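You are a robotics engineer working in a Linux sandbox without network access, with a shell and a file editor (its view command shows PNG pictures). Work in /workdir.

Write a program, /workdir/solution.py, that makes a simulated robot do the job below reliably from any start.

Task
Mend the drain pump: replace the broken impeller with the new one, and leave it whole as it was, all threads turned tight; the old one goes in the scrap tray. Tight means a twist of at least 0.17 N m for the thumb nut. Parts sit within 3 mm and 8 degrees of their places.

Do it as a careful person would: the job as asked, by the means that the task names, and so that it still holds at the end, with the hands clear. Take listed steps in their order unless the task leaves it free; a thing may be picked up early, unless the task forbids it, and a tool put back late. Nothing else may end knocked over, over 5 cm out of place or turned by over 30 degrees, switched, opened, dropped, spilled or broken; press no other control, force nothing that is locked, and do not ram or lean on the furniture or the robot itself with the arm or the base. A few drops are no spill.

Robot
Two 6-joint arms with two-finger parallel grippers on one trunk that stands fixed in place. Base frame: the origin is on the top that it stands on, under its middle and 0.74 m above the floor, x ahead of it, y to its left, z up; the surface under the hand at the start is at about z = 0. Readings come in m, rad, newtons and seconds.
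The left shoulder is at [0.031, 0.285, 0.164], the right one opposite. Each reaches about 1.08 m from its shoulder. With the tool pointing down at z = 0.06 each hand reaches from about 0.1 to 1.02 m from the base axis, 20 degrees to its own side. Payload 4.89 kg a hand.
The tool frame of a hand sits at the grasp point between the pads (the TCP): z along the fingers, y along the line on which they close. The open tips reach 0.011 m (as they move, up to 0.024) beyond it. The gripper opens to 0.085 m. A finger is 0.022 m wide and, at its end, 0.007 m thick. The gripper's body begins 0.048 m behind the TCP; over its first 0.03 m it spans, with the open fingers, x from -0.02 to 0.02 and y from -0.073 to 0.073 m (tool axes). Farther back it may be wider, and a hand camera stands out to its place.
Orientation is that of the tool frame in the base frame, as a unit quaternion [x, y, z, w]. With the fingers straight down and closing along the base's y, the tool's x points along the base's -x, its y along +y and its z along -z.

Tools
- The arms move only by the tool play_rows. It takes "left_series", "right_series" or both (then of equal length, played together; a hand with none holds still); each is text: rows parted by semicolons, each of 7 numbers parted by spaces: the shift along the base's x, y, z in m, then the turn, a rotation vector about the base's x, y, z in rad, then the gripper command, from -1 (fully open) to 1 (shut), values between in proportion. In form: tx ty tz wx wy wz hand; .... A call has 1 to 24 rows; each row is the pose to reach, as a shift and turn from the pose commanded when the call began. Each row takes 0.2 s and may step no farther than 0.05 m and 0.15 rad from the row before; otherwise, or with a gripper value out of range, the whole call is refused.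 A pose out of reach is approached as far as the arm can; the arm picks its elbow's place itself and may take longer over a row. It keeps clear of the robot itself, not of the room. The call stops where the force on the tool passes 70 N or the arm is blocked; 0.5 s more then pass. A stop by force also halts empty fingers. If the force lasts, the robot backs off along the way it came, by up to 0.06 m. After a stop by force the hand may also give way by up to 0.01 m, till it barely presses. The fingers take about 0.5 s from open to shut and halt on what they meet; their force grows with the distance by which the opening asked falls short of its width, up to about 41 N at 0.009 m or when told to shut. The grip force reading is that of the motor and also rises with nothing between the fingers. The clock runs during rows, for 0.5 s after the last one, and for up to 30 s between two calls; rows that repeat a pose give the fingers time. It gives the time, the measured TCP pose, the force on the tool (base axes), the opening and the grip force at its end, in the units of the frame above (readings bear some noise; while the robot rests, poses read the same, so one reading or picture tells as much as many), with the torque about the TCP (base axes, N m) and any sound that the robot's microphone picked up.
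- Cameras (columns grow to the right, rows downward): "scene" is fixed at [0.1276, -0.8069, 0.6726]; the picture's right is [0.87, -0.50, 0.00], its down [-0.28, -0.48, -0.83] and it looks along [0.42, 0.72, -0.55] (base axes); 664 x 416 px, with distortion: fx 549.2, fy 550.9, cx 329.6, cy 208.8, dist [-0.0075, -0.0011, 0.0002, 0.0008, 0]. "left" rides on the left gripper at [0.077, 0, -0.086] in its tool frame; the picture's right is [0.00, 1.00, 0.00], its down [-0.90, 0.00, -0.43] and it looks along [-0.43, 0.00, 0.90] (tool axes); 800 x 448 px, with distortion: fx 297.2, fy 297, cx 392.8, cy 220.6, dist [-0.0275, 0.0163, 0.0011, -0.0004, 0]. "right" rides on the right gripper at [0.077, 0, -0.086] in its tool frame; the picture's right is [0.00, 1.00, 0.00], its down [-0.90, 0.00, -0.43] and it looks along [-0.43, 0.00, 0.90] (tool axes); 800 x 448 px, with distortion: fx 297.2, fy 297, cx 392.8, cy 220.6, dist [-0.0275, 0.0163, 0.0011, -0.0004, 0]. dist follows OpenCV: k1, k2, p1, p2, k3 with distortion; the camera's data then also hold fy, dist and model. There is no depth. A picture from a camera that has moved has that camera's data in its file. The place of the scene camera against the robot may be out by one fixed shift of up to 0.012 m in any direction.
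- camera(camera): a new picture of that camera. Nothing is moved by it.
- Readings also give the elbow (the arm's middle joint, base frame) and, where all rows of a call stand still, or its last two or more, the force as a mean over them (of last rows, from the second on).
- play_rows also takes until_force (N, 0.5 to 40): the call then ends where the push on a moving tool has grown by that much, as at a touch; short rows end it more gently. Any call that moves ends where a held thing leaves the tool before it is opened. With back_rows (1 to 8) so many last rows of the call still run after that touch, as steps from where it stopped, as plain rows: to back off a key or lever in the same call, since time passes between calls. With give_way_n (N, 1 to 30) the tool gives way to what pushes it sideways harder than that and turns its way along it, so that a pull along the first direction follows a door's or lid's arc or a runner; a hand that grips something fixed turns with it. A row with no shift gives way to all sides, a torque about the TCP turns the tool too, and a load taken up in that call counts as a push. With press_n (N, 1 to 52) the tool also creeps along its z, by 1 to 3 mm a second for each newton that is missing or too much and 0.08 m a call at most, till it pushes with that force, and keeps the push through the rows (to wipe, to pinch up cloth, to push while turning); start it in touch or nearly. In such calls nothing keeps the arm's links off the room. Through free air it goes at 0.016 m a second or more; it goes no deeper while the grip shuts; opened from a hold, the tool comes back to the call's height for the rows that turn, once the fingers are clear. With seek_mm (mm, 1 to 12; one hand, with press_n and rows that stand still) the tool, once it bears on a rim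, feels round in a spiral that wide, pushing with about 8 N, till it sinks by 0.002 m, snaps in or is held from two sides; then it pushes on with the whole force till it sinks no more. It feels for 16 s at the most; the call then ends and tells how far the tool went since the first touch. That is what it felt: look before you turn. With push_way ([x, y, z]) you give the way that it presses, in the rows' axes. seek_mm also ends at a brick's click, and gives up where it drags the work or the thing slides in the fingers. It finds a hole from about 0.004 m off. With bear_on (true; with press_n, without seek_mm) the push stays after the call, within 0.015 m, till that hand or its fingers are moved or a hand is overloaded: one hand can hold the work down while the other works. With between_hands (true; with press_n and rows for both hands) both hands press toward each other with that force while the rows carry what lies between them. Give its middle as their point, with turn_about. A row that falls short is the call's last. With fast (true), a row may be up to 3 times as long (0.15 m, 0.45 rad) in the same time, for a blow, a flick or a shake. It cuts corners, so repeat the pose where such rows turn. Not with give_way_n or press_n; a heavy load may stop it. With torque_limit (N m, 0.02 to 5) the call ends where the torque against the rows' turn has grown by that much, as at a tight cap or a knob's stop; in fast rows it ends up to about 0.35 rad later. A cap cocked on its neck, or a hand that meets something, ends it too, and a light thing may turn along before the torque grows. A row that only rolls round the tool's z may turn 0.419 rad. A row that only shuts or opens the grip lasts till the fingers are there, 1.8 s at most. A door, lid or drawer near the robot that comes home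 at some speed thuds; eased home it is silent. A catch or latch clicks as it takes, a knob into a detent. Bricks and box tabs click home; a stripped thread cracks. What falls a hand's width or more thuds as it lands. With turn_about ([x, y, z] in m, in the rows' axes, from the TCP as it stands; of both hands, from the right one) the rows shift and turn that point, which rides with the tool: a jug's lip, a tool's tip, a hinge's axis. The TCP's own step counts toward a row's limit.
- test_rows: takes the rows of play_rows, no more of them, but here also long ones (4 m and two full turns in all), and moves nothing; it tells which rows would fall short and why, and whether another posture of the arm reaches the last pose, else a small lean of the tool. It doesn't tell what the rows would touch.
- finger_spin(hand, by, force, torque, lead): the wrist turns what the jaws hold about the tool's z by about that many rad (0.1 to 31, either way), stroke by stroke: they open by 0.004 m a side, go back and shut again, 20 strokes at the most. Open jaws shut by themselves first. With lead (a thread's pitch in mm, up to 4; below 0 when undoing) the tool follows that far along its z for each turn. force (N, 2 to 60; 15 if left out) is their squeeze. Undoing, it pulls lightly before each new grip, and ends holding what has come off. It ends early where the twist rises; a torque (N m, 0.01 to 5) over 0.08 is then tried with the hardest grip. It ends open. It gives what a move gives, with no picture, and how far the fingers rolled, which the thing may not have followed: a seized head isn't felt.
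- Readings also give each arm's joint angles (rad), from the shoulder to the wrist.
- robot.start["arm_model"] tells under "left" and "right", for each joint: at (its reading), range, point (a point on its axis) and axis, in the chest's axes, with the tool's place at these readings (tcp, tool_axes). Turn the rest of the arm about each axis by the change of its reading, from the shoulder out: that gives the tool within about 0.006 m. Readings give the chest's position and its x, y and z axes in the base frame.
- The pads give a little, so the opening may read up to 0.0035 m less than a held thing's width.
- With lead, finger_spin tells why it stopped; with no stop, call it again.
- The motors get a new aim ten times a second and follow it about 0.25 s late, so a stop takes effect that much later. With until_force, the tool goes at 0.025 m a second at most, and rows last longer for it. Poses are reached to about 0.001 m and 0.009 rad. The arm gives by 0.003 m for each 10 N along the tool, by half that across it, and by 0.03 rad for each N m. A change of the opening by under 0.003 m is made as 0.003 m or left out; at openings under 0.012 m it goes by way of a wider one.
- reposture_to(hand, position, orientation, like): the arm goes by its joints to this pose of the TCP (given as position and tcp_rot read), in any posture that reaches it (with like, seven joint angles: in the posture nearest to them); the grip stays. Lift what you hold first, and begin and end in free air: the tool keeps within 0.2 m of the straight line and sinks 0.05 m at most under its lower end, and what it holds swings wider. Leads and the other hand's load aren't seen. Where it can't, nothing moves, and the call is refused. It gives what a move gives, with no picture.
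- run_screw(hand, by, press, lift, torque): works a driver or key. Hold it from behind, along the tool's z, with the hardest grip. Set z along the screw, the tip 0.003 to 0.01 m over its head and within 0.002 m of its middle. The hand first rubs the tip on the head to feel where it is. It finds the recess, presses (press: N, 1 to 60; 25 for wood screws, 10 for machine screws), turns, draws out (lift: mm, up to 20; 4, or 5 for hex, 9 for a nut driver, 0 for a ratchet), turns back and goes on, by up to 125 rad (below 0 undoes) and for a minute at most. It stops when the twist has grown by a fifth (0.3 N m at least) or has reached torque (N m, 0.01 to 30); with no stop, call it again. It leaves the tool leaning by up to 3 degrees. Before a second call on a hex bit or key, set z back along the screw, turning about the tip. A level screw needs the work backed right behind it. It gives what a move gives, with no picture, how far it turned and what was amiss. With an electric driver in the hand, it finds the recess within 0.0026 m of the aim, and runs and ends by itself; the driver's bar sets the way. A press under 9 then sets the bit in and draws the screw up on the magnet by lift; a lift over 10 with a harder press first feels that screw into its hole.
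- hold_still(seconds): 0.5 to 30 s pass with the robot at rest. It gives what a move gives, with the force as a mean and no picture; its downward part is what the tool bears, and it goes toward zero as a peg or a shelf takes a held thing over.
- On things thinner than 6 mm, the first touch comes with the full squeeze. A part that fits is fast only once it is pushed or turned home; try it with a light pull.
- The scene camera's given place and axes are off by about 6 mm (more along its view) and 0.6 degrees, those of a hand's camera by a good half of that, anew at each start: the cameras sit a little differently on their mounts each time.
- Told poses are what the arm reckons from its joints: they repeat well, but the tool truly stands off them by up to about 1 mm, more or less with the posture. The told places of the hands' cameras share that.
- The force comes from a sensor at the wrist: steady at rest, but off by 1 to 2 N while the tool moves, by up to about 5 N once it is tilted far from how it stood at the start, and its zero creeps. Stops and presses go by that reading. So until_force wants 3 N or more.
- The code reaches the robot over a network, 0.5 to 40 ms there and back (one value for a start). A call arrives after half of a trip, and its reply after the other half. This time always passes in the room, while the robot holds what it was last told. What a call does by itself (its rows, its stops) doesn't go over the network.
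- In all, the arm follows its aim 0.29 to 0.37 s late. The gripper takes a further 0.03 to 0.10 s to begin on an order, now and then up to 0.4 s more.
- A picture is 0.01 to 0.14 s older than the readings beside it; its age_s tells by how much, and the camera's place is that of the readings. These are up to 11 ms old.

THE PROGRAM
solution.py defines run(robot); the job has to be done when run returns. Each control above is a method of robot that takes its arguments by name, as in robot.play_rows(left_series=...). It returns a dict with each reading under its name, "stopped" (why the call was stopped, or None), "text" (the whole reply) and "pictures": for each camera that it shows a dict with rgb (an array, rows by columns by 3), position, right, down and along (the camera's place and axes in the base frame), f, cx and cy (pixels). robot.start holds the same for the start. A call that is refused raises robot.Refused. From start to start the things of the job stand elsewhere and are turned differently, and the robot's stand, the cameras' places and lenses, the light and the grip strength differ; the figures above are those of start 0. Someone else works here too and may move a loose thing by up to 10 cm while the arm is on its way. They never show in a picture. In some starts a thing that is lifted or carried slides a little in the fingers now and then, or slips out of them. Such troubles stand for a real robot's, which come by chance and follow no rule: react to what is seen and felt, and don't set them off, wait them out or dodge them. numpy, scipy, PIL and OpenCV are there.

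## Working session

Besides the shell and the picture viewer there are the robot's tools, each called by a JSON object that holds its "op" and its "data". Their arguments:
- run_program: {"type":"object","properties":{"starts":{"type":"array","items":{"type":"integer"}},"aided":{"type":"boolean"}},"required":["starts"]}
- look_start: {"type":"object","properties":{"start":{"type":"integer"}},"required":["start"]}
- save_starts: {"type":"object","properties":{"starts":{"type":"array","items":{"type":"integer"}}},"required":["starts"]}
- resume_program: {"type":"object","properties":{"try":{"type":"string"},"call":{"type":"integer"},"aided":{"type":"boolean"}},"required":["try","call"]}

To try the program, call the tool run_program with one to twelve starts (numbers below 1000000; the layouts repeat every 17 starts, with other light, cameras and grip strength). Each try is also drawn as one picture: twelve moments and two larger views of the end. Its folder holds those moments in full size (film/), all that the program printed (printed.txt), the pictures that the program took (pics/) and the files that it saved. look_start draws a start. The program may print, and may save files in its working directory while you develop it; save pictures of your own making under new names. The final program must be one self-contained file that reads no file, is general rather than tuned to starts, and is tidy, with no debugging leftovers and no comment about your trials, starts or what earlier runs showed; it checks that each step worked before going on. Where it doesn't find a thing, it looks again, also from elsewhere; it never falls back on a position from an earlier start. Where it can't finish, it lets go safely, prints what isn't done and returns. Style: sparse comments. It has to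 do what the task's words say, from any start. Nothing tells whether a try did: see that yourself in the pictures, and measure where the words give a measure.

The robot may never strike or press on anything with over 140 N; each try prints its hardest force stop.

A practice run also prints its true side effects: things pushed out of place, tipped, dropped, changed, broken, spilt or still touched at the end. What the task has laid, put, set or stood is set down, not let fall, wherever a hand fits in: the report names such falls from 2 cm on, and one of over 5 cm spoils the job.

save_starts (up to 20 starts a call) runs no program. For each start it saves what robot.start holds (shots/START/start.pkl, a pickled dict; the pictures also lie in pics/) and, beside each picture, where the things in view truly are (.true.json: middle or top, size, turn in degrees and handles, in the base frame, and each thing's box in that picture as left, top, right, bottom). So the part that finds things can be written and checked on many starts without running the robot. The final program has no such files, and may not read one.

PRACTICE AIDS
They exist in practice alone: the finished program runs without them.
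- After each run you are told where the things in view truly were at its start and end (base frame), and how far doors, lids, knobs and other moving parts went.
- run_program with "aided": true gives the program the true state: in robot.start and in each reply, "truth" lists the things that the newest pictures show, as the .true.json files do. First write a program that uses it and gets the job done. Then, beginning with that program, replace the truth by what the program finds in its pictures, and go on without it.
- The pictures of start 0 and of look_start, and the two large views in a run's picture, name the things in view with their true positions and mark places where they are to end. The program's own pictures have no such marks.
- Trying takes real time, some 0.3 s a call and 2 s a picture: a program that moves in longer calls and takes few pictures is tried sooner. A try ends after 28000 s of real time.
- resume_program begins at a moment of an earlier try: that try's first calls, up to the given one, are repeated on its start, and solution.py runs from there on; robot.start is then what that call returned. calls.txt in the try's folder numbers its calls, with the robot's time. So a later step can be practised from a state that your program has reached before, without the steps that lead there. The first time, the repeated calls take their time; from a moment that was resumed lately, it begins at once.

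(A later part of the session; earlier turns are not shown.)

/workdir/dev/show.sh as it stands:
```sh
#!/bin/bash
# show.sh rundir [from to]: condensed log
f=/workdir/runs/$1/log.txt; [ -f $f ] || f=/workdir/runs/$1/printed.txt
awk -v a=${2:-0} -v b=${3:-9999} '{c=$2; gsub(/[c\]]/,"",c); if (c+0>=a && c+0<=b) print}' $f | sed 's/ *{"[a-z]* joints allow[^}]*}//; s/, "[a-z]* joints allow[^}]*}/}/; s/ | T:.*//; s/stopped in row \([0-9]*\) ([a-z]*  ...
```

```bash
cd /workdir && dev/show.sh 018_start1 215 330 | cut -c1-190 | grep -v LOOK | head -90; sed -n '/def draw/,/def six/p' dev/vt.py
```

```text
[403s c215]  HELD pump housing [15.7 -0.2 31.0] tilt 1 yaw -90.0
[403s c215]  = follow_slide housing -> False sup [0.67, 0.51, 0.5, 0.51, 0.67, 0.33, 0.32, 0.67, 0.59] in hand [0.5 -0.9 65.8] [-0.1 0.2 0.1]
[403s c215]  = measure_pump  -> True sup [0.7] [391.3 -70.9 7.6] yaw -0.1 tilt 0.0 new imp[0.0 0.0 -0.0]-0.4
[404s c216]  ~r n=3  to [391.5 -69.9 159.4] [-0.1 -0.2 0.0] err [-0.0 0.1 0.9] [-0.2 -0.2 -0.3] F[-0.2 -0.1 -0.2] Mz 0.01 gap 32.0  
[404s c217]  HELD pump housing [15.7 -0.1 31.2] tilt 1 yaw -90.0
[404s c217]  = follow_slide housing -> True sup [0.73, 0.54, 0.49, 0.41, 0.73, 0.35, 0.36, 0.73, 0.58] in hand [0.8 -1.2 64.5] [-0.1 0.2 0.0]
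[405s c218]  ~r n=2  to [391.9 -69.6 150.1] [-0.1 -0.2 -0.0] err [0.2 0.0 -0.2] [-0.0 0.2 0.4] F[0.3 -0.3 -0.3] Mz 0.02 gap 32.0  
[408s c219]  ~r n=12 {'until_force': 5.0} to [391.9 -69.6 129.1] [-0.1 -0.2 -0.0] err [0.2 0.1 6.1] [0.1 0.1 0.3] F[0.1 -0.2 0.8] Mz 0.01 gap 32.0 NOT r11 force
[409s c220] ~r n=2  to [392.1 -69.5 135.2] [-0.0 -0.1 0.2] err [0.0 0.0 0.0] [0.0 0.0 0.0] F[-0.2 -0.3 0.6] Mz 0.02 gap 47.5  
[410s c221] ~r n=3  to [392.1 -69.5 165.2] [-0.0 -0.1 0.2] err [-0.2 0.1 -0.1] [0.0 0.0 0.0] F[0.0 -0.3 -0.1] Mz 0.0 gap 47.5  
[412s c222] ~r n=3  to [392.1 -69.5 207.6] [-0.0 -0.1 0.2] err [-0.3 0.0 0.5] [0.0 0.0 0.0] F[-0.2 -0.3 0.0] Mz -0.01 gap 47.5  
[412s c223] = measure_pump  -> True sup [0.69] [391.5 -71.1 7.6] yaw 0.1 tilt 0.0 housing[0.1 0.6 -0.0]0.4 new imp[0.0 0.0 -0.0]-0.2
[412s c223] = sits housing -> True sup [0.69] [391.6 -70.5 69.6] yaw 0.4 tilt 0.0
[412s c223] > grasp clamp plate
[415s c224]  ~r n=13  to [302.2 194.1 207.6] [0.0 0.0 89.9] err [-0.5 0.0 -0.3] [-0.1 0.1 -0.2] F[0.0 -0.5 -0.2] Mz 0.01 gap 47.5  
[415s c225]  = spot clamp plate -> True sup [0.86, 0.41, 0.4, 0.48, 0.31, 0.33, 0.62] [305.9 193.0 7.6] yaw -0.2 tilt 0.0
[417s c226]  ~r n=2  to [305.9 193.0 207.6] [0.0 0.0 89.8] err [0.2 0.2 -0.0] [-0.2 -0.0 -0.2] F[-0.4 -0.1 0.0] Mz 0.0 gap 47.5  
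[418s c227]  ~r n=5  to [305.9 193.0 51.4] [0.0 0.0 89.8] err [0.1 0.2 -0.3] [-0.2 -0.0 -0.2] F[-0.2 -0.2 0.3] Mz 0.01 gap 59.7  
[418s c228]  = spot clamp plate -> True sup [0.86, 0.31, 0.11, 0.17, 0.13, 0.3, 0.86] [305.8 193.4 7.6] yaw -0.2 tilt 0.0
[420s c229]  ~r n=2  to [305.8 193.4 43.4] [0.0 0.0 89.8] err [0.4 -0.2 0.5] [-0.2 -0.0 -0.2] F[0.1 -0.3 0.3] Mz 0.01 gap 59.7  
[421s c230]  ~r n=4 {'until_force': 6} to [305.8 193.4 31.6] [0.0 0.0 89.8] err [0.2 -0.2 0.1] [-0.2 -0.0 -0.2] F[-0.3 -0.1 0.5] Mz 0.0 gap 59.7  
[423s c231]  ~r n=2  to [305.8 193.4 31.6] [0.0 0.0 89.8] err [-0.1 -0.4 0.7] [0.0 0.0 0.0] F[-0.4 -1.0 0.5] Mz 0.01 gap 47.9  
[423s c232] = hold clamp plate ->  sup [] in hand [0.1 0.7 24.7] [0.0 0.0 90.3]
[423s c232] > lift clamp plate
[424s c233]  ~r n=3 {'until_force': 12} to [305.8 193.4 35.6] [0.0 0.0 89.8] err [-0.1 -0.6 0.1] [0.0 0.0 0.0] F[-0.1 -0.2 -0.8] Mz 0.0 gap 47.9  
[424s c233] > insert clamp plate
[426s c234]  ~r n=6  to [305.8 193.4 207.6] [0.0 0.0 89.8] err [-0.1 -0.5 0.4] [-0.0 0.2 0.0] F[0.1 -0.4 -1.2] Mz -0.01 gap 47.9  
[428s c235]  ~r n=8  to [392.2 -70.8 207.6] [0.0 0.0 90.4] err [-0.4 -0.1 0.2] [0.2 0.3 0.0] F[0.0 0.3 -0.5] Mz 0.0 gap 47.9  
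[428s c236]  HELD clamp plate [-1.0 -0.3 16.8] tilt 0 yaw -90.0
[428s c236]  = follow_slide clamp plate -> True sup [0.47, 0.54, 0.54, 0.39, 0.37, 0.39, 0.44, 0.54, 0.35] in hand [-0.6 0.1 29.6] [-1.1 -1.1 90.1]
[428s c236]  = measure_pump  -> True sup [0.84] [393.9 -71.0 7.6] yaw 0.1 tilt 0.0 housing[0.4 0.6 -0.0]0.3 new imp[0.0 0.0 -0.0]-0.2
[429s c237]  ~r n=2  to [394.2 -70.7 178.2] [0.0 1.4 90.3] err [-0.3 -0.2 0.2] [0.2 0.2 0.1] F[-0.1 0.1 -0.5] Mz 0.01 gap 47.9  
[429s c238]  HELD clamp plate [-1.4 -0.2 16.4] tilt 2 yaw -90.0
[429s c238]  = follow_slide clamp plate -> False sup [0.56, 0.55, 0.43, 0.44, 0.49, 0.48, 0.55, 0.56, 0.51] in hand [-0.6 0.1 29.6] [-1.1 -1.1 90.1]
[431s c239]  ~r n=2  to [394.2 -70.7 170.2] [0.0 1.4 90.3] err [0.1 -0.1 -0.0] [-0.2 -0.1 0.1] F[-0.1 -0.1 -0.4] Mz 0.0 gap 47.9  
[436s c240]  ~r n=21 {'until_force': 5.0} to [394.2 -70.7 130.1] [0.0 1.4 90.3] err [0.0 -0.7 -0.0] [-0.2 -0.1 -0.1] F[0.1 -0.1 -0.5] Mz 0.01 gap 47.9  
[437s c241]  ~r n=2 {'until_force': 5.0} to [394.2 -70.7 128.2] [0.0 1.4 90.3] err [0.0 0.1 0.8] [-0.2 -0.1 -0.1] F[-0.8 -0.4 0.1] Mz -0.03 gap 47.9  
[438s c242] ~r n=2  to [394.2 -70.7 128.2] [0.0 1.4 90.3] err [0.2 0.2 -0.2] [-0.2 -0.1 -0.1] F[-0.2 0.2 0.5] Mz 0.02 gap 60.1  
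[440s c243] ~r n=3  to [394.2 -70.7 158.2] [0.0 1.4 90.3] err [0.3 0.4 -0.4] [-0.2 -0.1 -0.1] F[-0.2 0.0 -0.3] Mz 0.01 gap 60.1  
[441s c244] ~r n=3  to [394.2 -70.7 207.6] [0.0 1.4 90.3] err [-0.3 0.3 0.4] [-0.2 -0.1 -0.1] F[0.1 -0.2 0.0] Mz -0.01 gap 60.1  
[441s c245] = measure_pump  -> True sup [0.71] [394.4 -71.0 7.6] yaw -0.0 tilt 0.0 housing[0.5 0.3 -0.0]-0.2 clamp p[0.6 0.1 -0.0]0.5 new imp[0.0 0.0 -0.0]-0.4
[441s c245] = sits clamp plate -> True sup [0.69] [395.1 -70.9 103.6] yaw 0.5 tilt 0.0
[441s c245] > grasp right thumb nut
[443s c246]  ~r n=9  to [260.8 -105.5 207.6] [0.0 0.0 30.0] err [0.4 0.1 0.1] [-0.3 -0.1 -0.1] F[0.2 -0.2 0.0] Mz 0.0 gap 60.1  
[443s c247]  = spot right thumb nut -> True sup [0.85, 0.37, 0.4, 0.4, 0.33, 0.29, 0.84] [262.1 -105.5 7.6] yaw -0.0 tilt 0.0
[445s c248]  ~r n=5  to [262.1 -105.5 58.9] [0.0 0.0 30.0] err [-0.1 -0.4 0.1] [-0.1 -0.1 -0.1] F[-0.4 -0.1 0.2] Mz 0.01 gap 34.0  
[445s c249]  = spot right thumb nut -> True sup [0.74, 0.3, 0.1, 0.12, 0.14, 0.15, 0.74] [262.7 -104.8 7.6] yaw -0.0 tilt 0.0
[446s c250]  ~r n=2  to [262.7 -104.8 50.9] [0.0 0.0 30.0] err [0.7 0.2 -0.1] [-0.2 -0.2 -0.1] F[-0.3 -0.4 0.4] Mz 0.01 gap 34.0  
[448s c251]  ~r n=5 {'until_force': 6} to [262.7 -104.8 35.1] [0.0 0.0 30.0] err [0.8 0.5 -0.2] [-0.2 -0.2 -0.1] F[-0.1 -0.1 0.4] Mz 0.01 gap 34.0  
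[449s c252]  ~r n=2  to [262.7 -104.8 35.1] [0.0 0.0 30.0] err [0.8 0.4 -0.1] [0.3 0.1 -0.1] F[-0.6 -0.4 1.1] Mz 0.0 gap 24.1  
[449s c253] = hold right thumb nut ->  sup [] in hand [1.1 -0.9 27.4] [0.2 -0.1 29.9]
[449s c253] > lift right thumb nut
[451s c254]  ~r n=3 {'until_force': 6} to [262.7 -104.8 39.1] [0.0 0.0 30.0] err [0.9 0.3 -0.1] [0.3 0.1 -0.1] F[0.0 -0.2 -0.3] Mz 0.0 gap 24.1  
[451s c254] > insert right thumb nut
[452s c255]  ~r n=6  to [262.7 -104.8 207.6] [0.0 0.0 30.0] err [0.2 -0.0 0.1] [0.3 0.1 -0.1] F[-0.1 -0.1 -1.0] Mz -0.01 gap 24.1  
[454s c256]  ~r n=5  to [395.6 -126.2 207.6] [0.3 0.1 -0.1] err [0.9 0.4 -0.6] [-0.0 -0.1 -0.1] F[-0.4 -0.1 -0.6] Mz 0.01 gap 24.1  
[454s c257]  HELD thumb nut [-0.5 -0.3 18.0] tilt 0 yaw 135.0
[454s c257]  = follow_slide right thumb nut -> False sup [0.77, 0.73, 0.38, 0.33, 0.72, 0.7, 0.54, 0.77, 0.68] in hand [1.1 -0.9 27.4] [0.2 -0.1 29.9]
[454s c257]  = measure_pump  -> True sup [0.56] [391.6 -70.3 7.6] yaw -0.0 tilt 0.0 housing[-0.0 0.5 -0.0]0.4 clamp p[3.0 -0.4 -0.0]-0.2 new imp[0.0 0.0 -0.0]-0.3
[456s c258]  ~r n=3  to [392.8 -125.6 161.0] [0.3 0.1 -0.1] err [0.2 0.3 -0.4] [-0.0 -0.1 -0.1] F[-0.2 -0.4 -0.3] Mz 0.01 gap 24.1  
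[456s c259]  HELD thumb nut [0.0 0.2 17.6] tilt 0 yaw 135.0
[456s c259]  = follow_slide right thumb nut -> False sup [0.74, 0.7, 0.44, 0.39, 0.69, 0.59, 0.38, 0.74, 0.62] in hand [1.1 -0.9 27.4] [0.2 -0.1 29.9]
[457s c260]  ~r n=2  to [392.8 -125.6 153.0] [0.3 0.1 -0.1] err [0.0 0.4 0.3] [-0.0 -0.1 -0.1] F[-0.2 -0.3 -0.1] Mz 0.01 gap 24.1  
[459s c261]  ~r n=10 {'until_force': 5.0} to [392.8 -125.6 136.1] [0.3 0.1 -0.1] err [0.1 -0.2 4.6] [-0.1 -0.1 -0.1] F[-0.2 -0.7 0.8] Mz 0.0 gap 24.1 NOT r9 force
[460s c262] ~r n=2  to [392.9 -125.8 140.7] [0.1 0.0 -0.2] err [0.0 0.0 0.0] [0.0 0.0 0.0] F[-0.2 -0.1 0.2] Mz 0.0 gap 34.0  
[462s c263] ~r n=3  to [392.9 -125.8 170.7] [0.1 0.0 -0.2] err [-0.2 0.0 0.2] [0.0 0.0 0.0] F[-0.2 -0.1 -0.3] Mz 0.0 gap 34.0  
[463s c264] ~r n=2  to [392.9 -125.8 207.6] [0.1 0.0 -0.2] err [-0.4 0.0 0.4] [0.0 -0.1 0.0] F[-0.1 -0.1 -0.1] Mz -0.02 gap 34.0  
[463s c265] = measure_pump  -> True sup [0.56] [391.4 -70.2 7.6] yaw -0.2 tilt 0.0 housing[0.3 1.0 -0.0]0.2 clamp p[3.1 0.2 -0.0]-1.0 right t[0.0 -0.0 6.1]-30.3 new imp[0.0 0.0 -0.0]-0.5
[463s c265] = sits right thumb nut -> True sup [0.65] [391.2 -126.2 113.7] yaw -30.3 tilt 0.0
[463s c265] > run_down right thumb nut
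[463s c265]  > grasp right thumb nut
[464s c266]   ~r n=2  to [391.2 -126.2 207.6] [0.0 0.0 -0.2] err [-0.1 0.2 0.4] [0.1 0.0 -0.1] F[0.0 0.0 0.0] Mz 0.0 gap 34.0  
[464s c267]   = measure_pump  -> True sup [0.54] [391.3 -70.5 7.6] yaw -0.2 tilt 0.0 housing[0.3 1.1 -0.0]0.3 clamp p[3.2 0.4 -0.0]-1.1 right t[0.0 0.0 6.1]-0.2 new imp[0.0 0.0 -0.0]-0.5
[464s c267]   = sits right thumb nut -> True sup [0.71] [391.1 -126.5 113.7] yaw -0.2 tilt 0.0
[465s c268]   ~r n=3  to [391.1 -126.5 165.0] [0.0 0.0 -0.2] err [0.6 0.6 0.1] [0.1 0.0 -0.0] F[-0.5 0.0 0.4] Mz 0.0 gap 34.0  
[465s c269]   = measure_pump  -> True sup [0.56] [391.2 -70.5 7.6] yaw -0.0 tilt 0.0 housing[0.5 1.3 -0.0]0.3 clamp p[2.9 0.6 -0.0]-0.4 right t[-0.0 0.0 6.1]-0.0 new imp[0.0 0.0 -0.0]-0.3
[465s c269]   = sits right thumb nut -> True sup [0.7] [391.1 -126.5 113.7] yaw -0.0 tilt 0.0
[466s c270]   ~r n=2  to [391.1 -126.5 157.0] [0.0 0.0 -0.2] err [-0.5 -0.2 -0.2] [0.1 -0.0 0.5] F[-0.3 0.0 0.9] Mz 0.0 gap 34.0  
[468s c271]   ~r n=5 {'until_force': 6} to [391.1 -126.5 141.2] [0.0 0.0 -0.2] err [-0.1 0.0 0.1] [0.1 -0.0 0.5] F[0.0 -0.2 0.3] Mz 0.0 gap 34.0  
[469s c272]   ~r n=2  to [391.1 -126.5 141.2] [0.0 0.0 -0.2] err [-0.2 0.3 0.3] [0.1 -0.0 0.5] F[-0.6 1.3 0.9] Mz 0.03 gap 24.1  
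[473s c273]  ~r n=13  to [391.1 -126.5 141.2] [0.0 0.0 174.0] err [-0.2 0.5 -0.0] [-0.1 0.1 0.5] F[0.1 1.5 0.2] Mz 0.01 gap 24.4  
[474s c274]  ~r n=2  to [391.1 -126.5 140.7] [0.0 0.0 174.0] err [-0.2 0.5 0.5] [-0.1 0.1 0.5] F[-0.4 1.8 0.4] Mz 0.02 gap 24.4  
[478s c275]  ~r n=13  to [391.1 -126.5 139.9] [0.0 0.0 -126.1] err [0.2 -1.5 0.4] [0.2 -0.1 0.5] F[3.5 -3.0 -0.1] Mz 0.01 gap 24.4  
[478s c276]  ~r n=1  to [391.1 -126.5 139.9] [0.0 0.0 -126.2] err [0.2 -1.5 0.4] [0.2 -0.1 0.5] F[3.5 -2.8 0.2] Mz 0.01 gap 24.4  
[480s c277]  ~r n=6 {'until_force': 3.5} to [391.1 -126.5 143.9] [0.0 0.0 -126.2] err [0.5 -1.5 -3.8] [0.2 -0.2 0.6] F[2.0 0.1 0.3] Mz 0.02 gap 24.4 NOT r6 force
[481s c278]  ~r n=2  to [391.6 -128.0 140.1] [0.2 -0.2 -125.6] err [0.0 0.0 0.0] [0.0 0.0 0.0] F[-0.4 -0.1 0.1] Mz 0.0 gap 34.0  
[482s c279]  ~r n=2  to [391.1 -126.5 139.9] [0.0 0.0 -126.2] err [-1.1 0.1 0.0] [0.2 0.3 0.1] F[0.0 0.1 0.3] Mz 0.0 gap 34.0  
[484s c280]  ~r n=2  to [391.1 -126.5 139.9] [0.0 0.0 -126.2] err [0.5 -0.7 0.3] [0.3 0.3 0.1] F[4.0 -3.1 0.4] Mz 0.0 gap 24.4  
[489s c281]  ~r n=18  to [391.1 -126.5 139.9] [0.0 0.0 174.0] err [-0.4 0.7 0.5] [0.1 0.0 0.1] F[-0.8 0.0 0.5] Mz 0.0 gap 24.4  
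[493s c282]  ~r n=13  to [391.1 -126.5 139.0] [0.0 0.0 -126.2] err [0.2 -1.4 0.3] [0.1 0.1 -0.0] F[3.3 -4.7 0.4] Mz 0.01 gap 24.4  
def draw(v, items, sc=5, box=None, pad=14, blockers=()):
    allp = []
    for m, p in items:
        others = [(a, b) for a, b in items if a is not m or b is not p] + list(blockers)
        allp.append(v.outline(m, p, others, spacing=2.5)[1])
    P = np.concatenate(allp)
    if box is None: box = (*np.maximum(P.min(0) - pad, 0).astype(int), *np.minimum(P.max(0) + pad, v.raw.shape[1::-1]).astype(int))
    l, t, r, b = box
    im = cv2.resize(v.raw[t:b, l:r], None, fx=sc, fy=sc, interpolation=cv2.INTER_CUBIC)
    im = (255 * (im / 255.) ** 0.7).astype(np.uint8)
    for q in P: cv2.circle(im, tuple(np.round((q - [l, t] + 0.5) * sc - 0.5).astype(int)), 1, (0, 255, 0), -1)
    return im
def sheet(ims, out, width=1600):
    rows, cur, w = [], [], 0
    for i in ims:
        if w + i.shape[1] > width and cur: rows.append(cur); cur, w = [], 0
        cur.append(i); w += i.shape[1]
    rows.append(cur)
    W = max(sum(i.shape[1] for i in r) for r in rows)
    R = []
    for r in rows:
        h = max(i.shape[0] for i in r)
        x = np.concatenate([np.pad(i, ((0, h - i.shape[0]), (0, 0), (0, 0))) for i in r], 1)
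        R.append(np.pad(x, ((0, 0), (0, W - x.shape[1]), (0, 0))))
    cv2.imwrite(out, np.concatenate(R)[..., ::-1])
def six(c): return Pose(c[:3], Rotation.from_rotvec(c[3:]).as_matrix())
```

```bash
cd /workdir && dev/show.sh 018_start1 | grep -E "LOOK|measure_pump" | grep -B1 measure_pump | grep -v '^--' | paste - - | sed 's/= measure_pump  -> //; s/tilt 0.0//; s/LOOK//' | awk '{$1="";$4="";$5="";print}' | cut -c1-150 | head -60; grep -m3 -o "pump motor [^;]*;" runs/018_start1/log.txt; grep -o "pump motor [^;]*;" runs/018_start1/log.txt | uniq -c | tail; grep -o "clamp plate [^;]*;" runs/018_start1/log.txt | grep '\[' | uniq -c | tail -4
```

```text
 c18] v007   True sup [0.74, 0.42, 0.74, 0.77, 0.7, 0.37, 0.26] [391.9 -71.2 7.6] yaw 0.0 housing[-0.2 -0.0 -0.0]-0.1 clamp p[-0.2 0.0 0.0]-0.0 right 
 c26] v010   True sup [0.71] [391.8 -70.6 7.6] yaw 0.0 housing[-0.2 -0.1 -0.0]-0.0 clamp p[-0.3 -0.2 0.0]-0.1 right t[0.0 0.0 0.0]0.0 left th[0.0 0.0 
 c28] v011   True sup [0.64] [392.1 -70.5 7.6] yaw 0.0 housing[-0.2 0.1 -0.0]0.1 clamp p[-0.1 0.1 0.0]0.1 right t[0.0 0.0 0.0]0.0 left th[0.0 -0.0 0.0
 c61] v013   True sup [0.66] [391.8 -71.3 7.6] yaw -0.4 housing[-0.9 -0.3 -0.0]-1.1 clamp p[-0.9 0.0 0.0]-1.2 left th[0.0 -0.0 0.0]-0.4
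 c64] v014   True sup [0.64] [391.9 -71.3 7.6] yaw -0.6 housing[-0.7 -0.5 -0.0]-1.2 clamp p[-0.6 -0.4 -0.0]-1.1 left th[0.0 -0.0 -0.0]-0.6
 c97] v016   True sup [0.71] [393.8 -71.9 7.6] yaw -0.0 housing[-0.8 -0.6 -0.0]-0.6 clamp p[-1.0 -0.7 -0.0]-0.5
 c100] v017   True sup [0.73] [393.6 -71.9 7.6] yaw -0.1 housing[-0.7 -1.1 -0.0]-1.4 clamp p[-0.6 -0.6 -0.0]-0.3
 c116] v020   True sup [0.68] [391.0 -71.5 7.6] yaw 0.0 housing[-0.6 -0.5 -0.0]-0.5
 c119] v021   True sup [0.7] [391.2 -72.0 7.6] yaw 0.0 housing[-0.4 -0.4 -0.0]-0.5
 c135] v024   True sup [0.72] [391.2 -72.3 7.6] yaw -0.0 broken [0.0 0.0 -0.0]-1.5
 c145] v025   True sup [0.67] [393.7 -72.0 7.6] yaw 0.1 broken [0.0 0.0 -0.0]-0.0
 c148] v026   True sup [0.66] [393.9 -71.7 7.6] yaw 0.0 broken [0.0 0.0 -0.0]-0.1
 c188] v035   True sup [0.77] [391.3 -71.0 7.6] yaw -0.0
 c202] v037   True sup [0.78] [391.0 -70.9 7.6] yaw 0.0 new imp[0.0 0.0 -0.0]-0.3
 c215] v041   True sup [0.7] [391.3 -70.9 7.6] yaw -0.1 new imp[0.0 0.0 -0.0]-0.4
 c223] v043   True sup [0.69] [391.5 -71.1 7.6] yaw 0.1 housing[0.1 0.6 -0.0]0.4 new imp[0.0 0.0 -0.0]-0.2
 c236] v047   True sup [0.84] [393.9 -71.0 7.6] yaw 0.1 housing[0.4 0.6 -0.0]0.3 new imp[0.0 0.0 -0.0]-0.2
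 c245] v049   True sup [0.71] [394.4 -71.0 7.6] yaw -0.0 housing[0.5 0.3 -0.0]-0.2 clamp p[0.6 0.1 -0.0]0.5 new imp[0.0 0.0 -0.0]-0.4
 c257] v053   True sup [0.56] [391.6 -70.3 7.6] yaw -0.0 housing[-0.0 0.5 -0.0]0.4 clamp p[3.0 -0.4 -0.0]-0.2 new imp[0.0 0.0 -0.0]-0.3
 c265] v055   True sup [0.56] [391.4 -70.2 7.6] yaw -0.2 housing[0.3 1.0 -0.0]0.2 clamp p[3.1 0.2 -0.0]-1.0 right t[0.0 -0.0 6.1]-30.3 new imp[0.0 0.0
 c267] v056   True sup [0.54] [391.3 -70.5 7.6] yaw -0.2 housing[0.3 1.1 -0.0]0.3 clamp p[3.2 0.4 -0.0]-1.1 right t[0.0 0.0 6.1]-0.2 new imp[0.0 0.0 -
 c269] v057   True sup [0.56] [391.2 -70.5 7.6] yaw -0.0 housing[0.5 1.3 -0.0]0.3 clamp p[2.9 0.6 -0.0]-0.4 right t[-0.0 0.0 6.1]-0.0 new imp[0.0 0.0 
 c307] v061   True sup [0.59] [391.3 -71.5 7.6] yaw -0.6 housing[-0.3 0.8 -0.0]-0.2 clamp p[2.6 0.7 -0.0]0.3 right t[-0.0 0.0 0.3]-0.6 new imp[0.0 0.0
 c315] v063   True sup [0.57] [391.3 -71.8 7.6] yaw -0.5 housing[-0.5 0.8 -0.0]-0.0 clamp p[2.7 0.5 -0.0]-0.1 right t[0.0 0.0 0.3]-0.5 left th[0.0 -0.
 c317] v064   True sup [0.6] [391.3 -71.7 7.6] yaw -0.4 housing[-0.4 0.6 -0.0]-0.2 clamp p[2.3 0.4 -0.0]-1.3 right t[0.0 0.0 0.3]-0.4 left th[-0.0 -0.
 c319] v065   True sup [0.57] [391.5 -71.9 7.6] yaw -0.4 housing[-0.3 0.6 -0.0]-0.1 clamp p[1.5 0.2 -0.0]-1.9 right t[0.0 0.0 0.3]-0.4 left th[-0.0 -0
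 c345] v066   True sup [0.59] [390.6 -72.0 7.6] yaw -0.1 housing[-0.5 0.4 -0.0]0.3 clamp p[2.0 -0.4 -0.0]-0.9 right t[0.0 0.0 0.3]-0.1 left th[-0.0 -0
 c348] v067   True sup [0.57] [390.4 -72.0 7.6] yaw 0.1 housing[-0.2 0.4 -0.0]0.4 clamp p[2.3 -0.6 -0.0]-2.0 right t[0.0 0.0 0.3]0.1 left th[-0.0 -0.0
 c386] v068   True sup [0.6] [390.4 -71.7 7.6] yaw -0.1 housing[-0.8 0.2 -0.0]0.5 clamp p[1.5 -1.0 -0.0]-1.2 right t[0.0 0.0 -0.0]-0.1 left th[-0.0 -0
 c389] v069   True sup [0.54] [390.7 -71.5 7.6] yaw -0.0 housing[-0.9 0.4 -0.0]0.6 clamp p[1.6 -1.2 -0.0]-2.2 right t[0.0 -0.0 -0.0]-0.0 left th[-0.0 
 c412] v070   True sup [0.58] [390.4 -72.5 7.6] yaw -0.0 housing[-1.0 0.3 -0.0]0.2 clamp p[1.0 -0.5 -0.0]-1.3 right t[0.0 0.0 -0.4]-0.0 left th[-0.0 0
 c414] v071   True sup [0.52] [390.5 -72.6 7.6] yaw -0.1 housing[-1.0 0.3 -0.0]0.2 clamp p[0.4 -0.3 -0.0]-2.0 right t[0.0 0.0 -0.4]-0.1 left th[-0.0 -
 c426] v072   True sup [0.58] [390.3 -71.5 7.6] yaw 0.0 housing[-1.0 0.1 -0.0]0.2 clamp p[0.8 -1.2 -0.0]-1.9 right t[0.0 0.0 -0.0]0.0 left th[-0.0 -0.
 c428] v073   True sup [0.55] [390.6 -71.4 7.6] yaw -0.0 housing[-1.1 0.2 -0.0]0.1 clamp p[0.6 -1.1 -0.0]-2.6 right t[0.0 0.0 -0.0]-0.0 left th[0.0 0.
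 c441] v074   True sup [0.57] [390.5 -72.8 7.6] yaw -0.1 housing[-1.0 0.4 -0.0]0.1 clamp p[0.7 -1.1 -0.0]-2.3 right t[0.0 0.0 -0.1]-0.1 left th[0.0 0.
 c443] v075   True sup [0.57] [390.3 -72.7 7.6] yaw -0.1 housing[-1.0 0.3 -0.0]0.2 clamp p[0.5 -1.1 -0.0]-2.4 right t[0.0 0.0 -0.1]-0.1 left th[0.0 0.
 c455] v077   True sup [0.37, 0.7] [390.9 -72.0 7.6] yaw -0.5 housing[-0.9 0.4 -0.0]-0.3 clamp p[-1.2 -0.3 -0.0]-0.5 right t[0.0 0.0 -0.0]-0.5 left th
pump motor [391 -70 66] -90.0/0;
pump motor [391 -70 66] -90.0/0;
pump motor [391 -70 66] -90.0/0;
     11 pump motor [391 -70 66] -90.0/0;
      3 pump motor [391 -70 66] -91.0/0;
     12 pump motor [390 -71 66] -90.0/0;
     36 pump motor [390 -70 66] -90.0/0;
      2 pump motor [390 -71 66] -90.0/0;
      8 pump motor [389 -71 66] -90.0/0;
      2 pump motor [390 -71 66] -91.0/0;
      2 clamp plate [393 -71 112] -90.0/0;
      2 clamp plate [392 -71 111] -89.0/0;
      6 clamp plate [391 -72 111] -90.0/0;
      2 clamp plate [392 -71 111] -91.0/0;
```

```bash
cd /workdir && ls -t /tmp/*.py | head -5; dev/show.sh 020_start0 | cut -c1-200 | grep -E "~l|!!" | head -40; dev/show.sh 018_start2 | grep -A32 "> pull_impeller" | cut -c1-190 | grep -E "~"
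```

```text
/tmp/body.py
[290s c9] ~l n=13  to [393.1 271.4 268.6] [0.0 0.0 -89.9] err [0.0 -0.7 0.0] [0.2 0.2 0.0] F[0.3 0.0 -0.1] Mz 0.01 gap 60.5  
[293s c10] ~l n=9  to [393.4 131.4 188.6] [0.0 -60.2 -89.9] err [0.3 -0.3 0.1] [-0.0 0.1 0.2] F[1.0 0.3 -2.7] Mz -0.02 gap 60.5  
[294s c11] ~l n=5  to [393.7 12.4 140.0] [0.0 -60.2 -89.9] err [-0.3 0.5 0.3] [-0.1 -0.0 0.2] F[0.6 0.8 -2.9] Mz 0.03 gap 60.5  
[296s c12] ~l n=3  to [393.9 -39.6 107.1] [0.0 -60.2 -89.9] err [-0.1 -0.1 0.1] [-0.0 -0.1 0.2] F[0.8 0.3 -2.5] Mz 0.0 gap 60.5  
[297s c13] ~l n=9 {'until_force': 5.0} to [393.9 -39.6 85.1] [0.0 -60.2 -89.9] err [-0.4 0.1 11.1] [-0.1 -0.2 0.2] F[1.4 -0.3 -1.2] Mz -0.04 gap 60.5 NOT r7 force
[300s c14] ~l n=8 {'press_n': 46, 'push_way': [0, 0, -1], 'bear_on': True} to [393.5 -39.5 96.2] [-0.1 -60.4 -89.6] err [0.5 -2.3 -5.0] [0.6 -1.0 -0.6] F[0.3 -10.7 40.1] Mz 0.02 gap 58.0 NOT None 
[300s c14] !! 0 0.018 0.06 46 touch [-0.4 0.1 1.1] press [0.6 -3.2 -6.5] [0.6 -1.1 -0.8] [  1.3 -13.8  45.4] R [-0.9, 1.3, 0.8]
[308s c15] ~l n=6 {'press_n': 1, 'push_way': [0, 0, -1]} to [394.1 -42.7 89.7] [0.5 -61.5 -90.5] err [-0.4 1.4 1.7] [-0.6 1.2 0.6] F[0.5 -5.0 2.0] Mz -0.05 gap 56.5  
[310s c16] ~l n=2  to [393.9 -39.6 107.1] [0.0 -60.2 -89.9] err [0.2 2.0 -1.8] [-0.1 0.1 0.1] F[0.7 0.3 -3.1] Mz -0.01 gap 60.1  
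[311s c17] ~l n=3  to [393.7 12.4 140.0] [0.0 -60.2 -89.9] err [0.3 1.2 -2.2] [-0.1 0.1 0.1] F[1.1 0.1 -2.6] Mz -0.03 gap 60.1  
[312s c18] ~l n=2  to [393.8 9.4 140.0] [0.0 -60.2 -89.9] err [0.3 2.3 -2.1] [-0.1 0.1 0.1] F[1.0 0.1 -3.1] Mz -0.02 gap 59.8  
[313s c19] ~l n=3  to [393.9 -42.6 107.1] [0.0 -60.2 -89.9] err [-0.2 2.1 -2.2] [-0.1 0.1 0.1] F[1.0 0.6 -2.6] Mz -0.02 gap 59.8  
[315s c20] ~l n=9 {'until_force': 5.0} to [393.9 -42.6 85.1] [0.0 -60.2 -89.9] err [0.4 1.9 11.1] [-0.2 -0.0 0.1] F[1.3 -0.6 -0.3] Mz -0.02 gap 60.1 NOT r6 force
[317s c21] ~l n=8 {'press_n': 46, 'push_way': [0, 0, -1], 'bear_on': True} to [394.3 -40.7 96.2] [-0.2 -60.2 -89.7] err [0.4 -2.5 -6.2] [1.1 -1.1 -0.8] F[1.3 -12.2 37.5] Mz -0.07 gap 57.6 NOT None 
[317s c21] !! 0 0.015 0.06 46 touch [0.4 1.9 1.1] press [0.1 -2.5 -6.3] [1.3 -1.3 -0.8] [  2.  -10.1  45.3] R [-0.9, 1.0, 0.6]
[326s c22] ~l n=6 {'press_n': 1, 'push_way': [0, 0, -1]} to [394.4 -43.2 89.9] [1.0 -61.5 -90.5] err [-0.4 0.8 0.8] [-0.7 1.1 0.3] F[0.2 -4.8 1.8] Mz -0.08 gap 56.5  
[327s c23] ~l n=2  to [393.9 -42.6 107.1] [0.0 -60.2 -89.9] err [0.2 2.0 -1.3] [-0.4 0.3 0.2] F[0.7 0.3 -2.7] Mz -0.01 gap 60.8  
[328s c24] ~l n=3  to [393.8 9.4 140.0] [0.0 -60.2 -89.9] err [0.1 1.2 -1.6] [-0.3 0.2 0.3] F[0.9 -0.3 -2.8] Mz -0.02 gap 60.8  
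[330s c25] ~l n=2  to [395.7 12.4 140.0] [0.0 -60.2 -89.9] err [0.5 2.0 -1.7] [-0.4 0.3 0.3] F[0.6 -1.0 -3.1] Mz 0.02 gap 60.8  
[331s c26] ~l n=3  to [395.9 -39.6 107.1] [0.0 -60.2 -89.9] err [0.1 1.6 -1.7] [-0.4 0.3 0.3] F[0.8 0.9 -1.8] Mz 0.0 gap 60.8  
[332s c27] ~l n=9 {'until_force': 5.0} to [395.9 -39.6 85.1] [0.0 -60.2 -89.9] err [0.0 1.7 11.3] [-0.3 0.1 0.1] F[0.4 0.1 -1.7] Mz 0.05 gap 60.8 NOT r6 force
[335s c28] ~l n=8 {'press_n': 46, 'push_way': [0, 0, -1], 'bear_on': True} to [395.9 -37.9 96.4] [-0.3 -60.1 -89.7] err [1.4 0.6 -1.5] [2.6 -1.7 -1.1] F[2.1 -2.5 46.0] Mz 0.2 gap 58.0  
[335s c28] !! 0.002 0.018 0.06 46 touch [0.0 1.7 1.3] press [2.4 0.3 -2.3] [3.4 -1.6 -1.4] [ 5.1 -3.5 43.4] R [-0.5, 0.7, 0.7]
[343s c29] ~l n=6 {'press_n': 1, 'push_way': [0, 0, -1]} to [398.3 -37.6 94.1] [3.1 -61.7 -91.1] err [-1.3 0.2 2.1] [-2.4 1.4 1.4] F[0.8 0.1 -2.1] Mz 0.1 gap 60.5 NOT r6 the held thing left the tool; 
[344s c30] ~l n=2  to [395.9 -39.6 107.1] [0.0 -60.2 -89.9] err [0.0 0.1 0.1] [0.0 0.1 -0.2] F[0.3 0.6 -2.7] Mz 0.02 gap 60.8  
[345s c31] ~l n=3  to [395.7 12.4 140.0] [0.0 -60.2 -89.9] err [-0.0 0.1 -0.1] [-0.0 0.1 -0.2] F[0.8 -0.2 -2.7] Mz -0.01 gap 60.8  
[346s c32] ~l n=2  to [391.7 12.4 140.0] [0.0 -60.2 -89.9] err [0.4 -0.3 -0.4] [0.1 0.2 -0.2] F[0.7 0.3 -2.8] Mz 0.02 gap 60.8  
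[347s c33] ~l n=3  to [391.9 -39.6 107.1] [0.0 -60.2 -89.9] err [-0.2 -0.1 0.2] [0.1 0.2 -0.2] F[0.2 0.6 -2.6] Mz 0.07 gap 60.8  
[349s c34] ~l n=9 {'until_force': 5.0} to [391.9 -39.6 85.1] [0.0 -60.2 -89.9] err [0.0 0.0 11.4] [-0.2 0.1 -0.2] F[0.7 0.0 -1.5] Mz 0.01 gap 60.8 NOT r6 force
[352s c35] ~l n=8 {'press_n': 46, 'push_way': [0, 0, -1], 'bear_on': True} to [391.9 -39.6 96.5] [-0.2 -60.1 -90.0] err [-1.5 0.0 -2.4] [-2.4 -2.2 0.9] F[-4.8 -3.3 48.9] Mz 0.03 gap 60.5  
[352s c35] !! -0.002 0.018 0.06 46 touch [0.0 0.0 1.4] press [-1.6 -0.1 -2.3] [-2.3 -2.2 0.9] [-4.4 -2.6 46. ] R [0.2, 0.3, 0.8]
[360s c36] ~l n=6 {'press_n': 1, 'push_way': [0, 0, -1]} to [390.3 -39.7 94.2] [-2.5 -62.3 -89.1] err [1.2 0.1 1.8] [2.0 1.9 -0.9] F[-0.9 1.3 2.5] Mz -0.06 gap 58.7  
[362s c37] ~l n=2  to [391.9 -39.6 107.1] [0.0 -60.2 -89.9] err [0.1 -0.4 -1.5] [0.6 0.5 -0.2] F[0.6 0.7 -3.3] Mz 0.01 gap 61.6  
[363s c38] ~l n=3  to [391.7 12.4 140.0] [0.0 -60.2 -89.9] err [0.5 -0.0 -1.5] [0.5 0.3 -0.2] F[0.6 -0.1 -3.1] Mz 0.01 gap 61.6  
[364s c39] ~l n=2  to [393.8 6.4 140.0] [0.0 -60.2 -89.9] err [0.0 -0.1 -1.6] [0.5 0.3 -0.2] F[0.4 0.8 -2.9] Mz 0.04 gap 61.2  
[366s c40] ~l n=3  to [393.9 -45.6 107.1] [0.0 -60.2 -89.9] err [0.4 0.1 -0.9] [0.5 0.2 -0.1] F[0.3 0.9 -2.2] Mz 0.07 gap 61.2  
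[367s c41] ~l n=9 {'until_force': 5.0} to [393.9 -45.6 85.1] [0.0 -60.2 -89.9] err [0.5 0.4 10.2] [0.4 -0.0 -0.2] F[1.1 0.4 -1.9] Mz -0.02 gap 56.5 NOT r6 force
[369s c42] ~l n=8 {'press_n': 46, 'push_way': [0, 0, -1], 'bear_on': True} to [394.4 -45.2 95.3] [0.4 -60.2 -90.0] err [0.0 -1.5 -5.0] [-0.0 -1.3 -0.3] F[-0.9 -4.0 47.3] Mz 0.05 gap 58.0 NOT None 
[369s c42] !! 0 0.012 0.06 46 touch [0.5 0.4 0.2] press [0.1 -1.4 -5.0] [-0.0 -1.3 -0.3] [-0.6 -3.9 47.1] R [0.7, 0.8, 0.6]
[378s c43] ~l n=6 {'press_n': 1, 'push_way': [0, 0, -1]} to [394.5 -46.6 90.3] [0.4 -61.5 -90.3] err [0.1 -0.2 0.6] [0.0 1.1 0.3] F[0.8 -2.1 -1.1] Mz 0.07 gap 60.8 NOT r6 the held thing left the tool;
[276s c132]  ~r n=4  to [263.0 -209.0 208.7] [-0.2 -0.3 -0.8] err [0.7 0.2 0.5] [-0.1 -0.1 0.0] F[0.2 0.1 0.1] Mz -0.01 gap 47.6  
[278s c133]  ~r n=7  to [374.8 -8.5 208.7] [0.0 0.0 0.0] err [0.5 0.9 0.0] [-0.2 -0.1 -0.3] F[-0.8 0.2 0.0] Mz -0.01 gap 47.6  
[281s c135]  ~r n=13  to [394.4 -129.0 208.7] [0.0 0.0 89.9] err [0.5 0.6 -0.1] [0.0 0.0 0.3] F[0.0 0.4 0.2] Mz 0.0 gap 47.6  
[285s c136]  ~l n=13  to [395.3 271.0 268.7] [0.0 0.0 -90.1] err [-0.1 0.1 -0.7] [0.1 -0.1 0.1] F[-0.6 0.3 -0.3] Mz 0.0 gap 60.3  
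[287s c137]  ~l n=8  to [394.9 101.0 198.7] [0.0 -48.7 -90.1] err [-0.2 -0.0 0.4] [0.3 0.0 -0.3] F[0.4 1.3 -0.6] Mz -0.08 gap 60.3  
[288s c138]  ~l n=4  to [394.7 20.1 167.3] [0.0 -48.7 -90.1] err [0.1 -0.4 -0.8] [0.3 0.0 -0.3] F[0.1 1.3 -0.3] Mz -0.05 gap 60.3  
[291s c139]  ~l n=9  to [394.6 -40.0 114.5] [0.0 -48.7 -90.1] err [-0.3 0.1 -0.2] [0.1 -0.0 -0.4] F[0.8 1.1 -1.0] Mz -0.12 gap 60.3  
[293s c140]  ~l n=10 {'until_force': 5.0} to [394.6 -40.0 89.5] [0.0 -48.7 -90.1] err [0.6 -0.3 8.1] [0.1 0.0 -0.3] F[0.4 0.9 0.7] Mz -0.06 gap 60.3 NOT r9 force
[295s c141]  ~l n=8 {'press_n': 45, 'push_way': [0, 0, -1], 'bear_on': True} to [395.2 -40.3 97.6] [0.1 -48.7 -90.5] err [3.4 -0.4 -2.0] [2.2 -1.8 -0.7] F[5.0 -4.2 43.1] Mz 0.12 gap 60.1  
[297s c142]   ~r n=3  to [394.5 -69.0 208.7] [0.0 0.0 89.9] err [0.3 1.0 0.1] [-0.1 0.1 0.1] F[-0.3 -0.2 0.3] Mz 0.0 gap 47.6  
[298s c144]   ~r n=2  to [394.6 -68.7 208.7] [0.0 0.0 90.0] err [0.2 0.6 0.4] [-0.2 -0.0 0.0] F[0.1 0.0 0.2] Mz 0.0 gap 47.6  
[299s c145]   ~r n=3  to [394.6 -68.7 134.4] [0.0 0.0 90.0] err [0.5 1.1 0.4] [-0.1 0.1 0.0] F[-0.2 -0.3 0.3] Mz 0.0 gap 25.6  
[300s c147]   ~r n=2  to [394.6 -68.1 126.4] [0.0 0.0 90.0] err [-0.2 -0.4 -0.4] [-0.1 0.1 -0.0] F[-0.1 -0.3 0.2] Mz 0.02 gap 25.6  
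[302s c148]   ~r n=5 {'until_force': 6} to [394.6 -68.1 113.7] [0.0 0.0 90.0] err [0.0 -0.3 -0.4] [-0.1 0.1 -0.0] F[0.1 -0.7 0.6] Mz 0.0 gap 25.6  
[303s c149]   ~r n=2  to [394.6 -68.1 113.7] [0.0 0.0 90.0] err [-0.3 -0.3 -0.2] [-0.2 -0.0 -0.0] F[-2.1 0.0 1.2] Mz 0.01 gap 14.8  
[308s c151]  ~r n=21  to [394.6 -68.1 144.7] [0.0 0.0 90.0] err [-0.2 -0.0 -0.3] [-0.1 0.1 -0.0] F[0.6 -0.2 -0.7] Mz 0.0 gap 14.8  {'heard': 'pop'}
[309s c152]  ~r n=3  to [394.6 -68.1 147.7] [0.0 0.0 90.0] err [0.3 -0.3 -0.2] [-0.1 0.1 -0.0] F[-0.2 -0.1 0.1] Mz -0.02 gap 14.8  
[312s c153]  ~l n=6 {'press_n': 1, 'push_way': [0, 0, -1]} to [398.6 -40.7 95.6] [2.3 -50.5 -91.2] err [-3.2 0.8 2.1] [-2.0 1.7 1.0] F[0.4 0.8 -1.3] Mz -0.08 gap 60.3 NOT r6 the held thing l
[313s c154]  ~l n=2  to [394.6 -40.0 114.5] [0.0 -48.7 -90.1] err [0.1 0.3 -0.1] [0.2 -0.2 -0.1] F[0.0 0.3 -1.4] Mz -0.06 gap 60.3  
[314s c155]  ~l n=3  to [394.7 20.1 167.3] [0.0 -48.7 -90.1] err [-0.2 -0.0 -0.1] [0.3 -0.2 -0.0] F[0.7 0.5 -1.2] Mz -0.09 gap 60.3  
[315s c156]  ~l n=4  to [394.9 101.0 198.7] [0.0 -48.7 -90.1] err [-0.2 -0.5 0.4] [0.3 -0.2 -0.0] F[0.0 -0.1 -1.1] Mz -0.03 gap 60.3  
```

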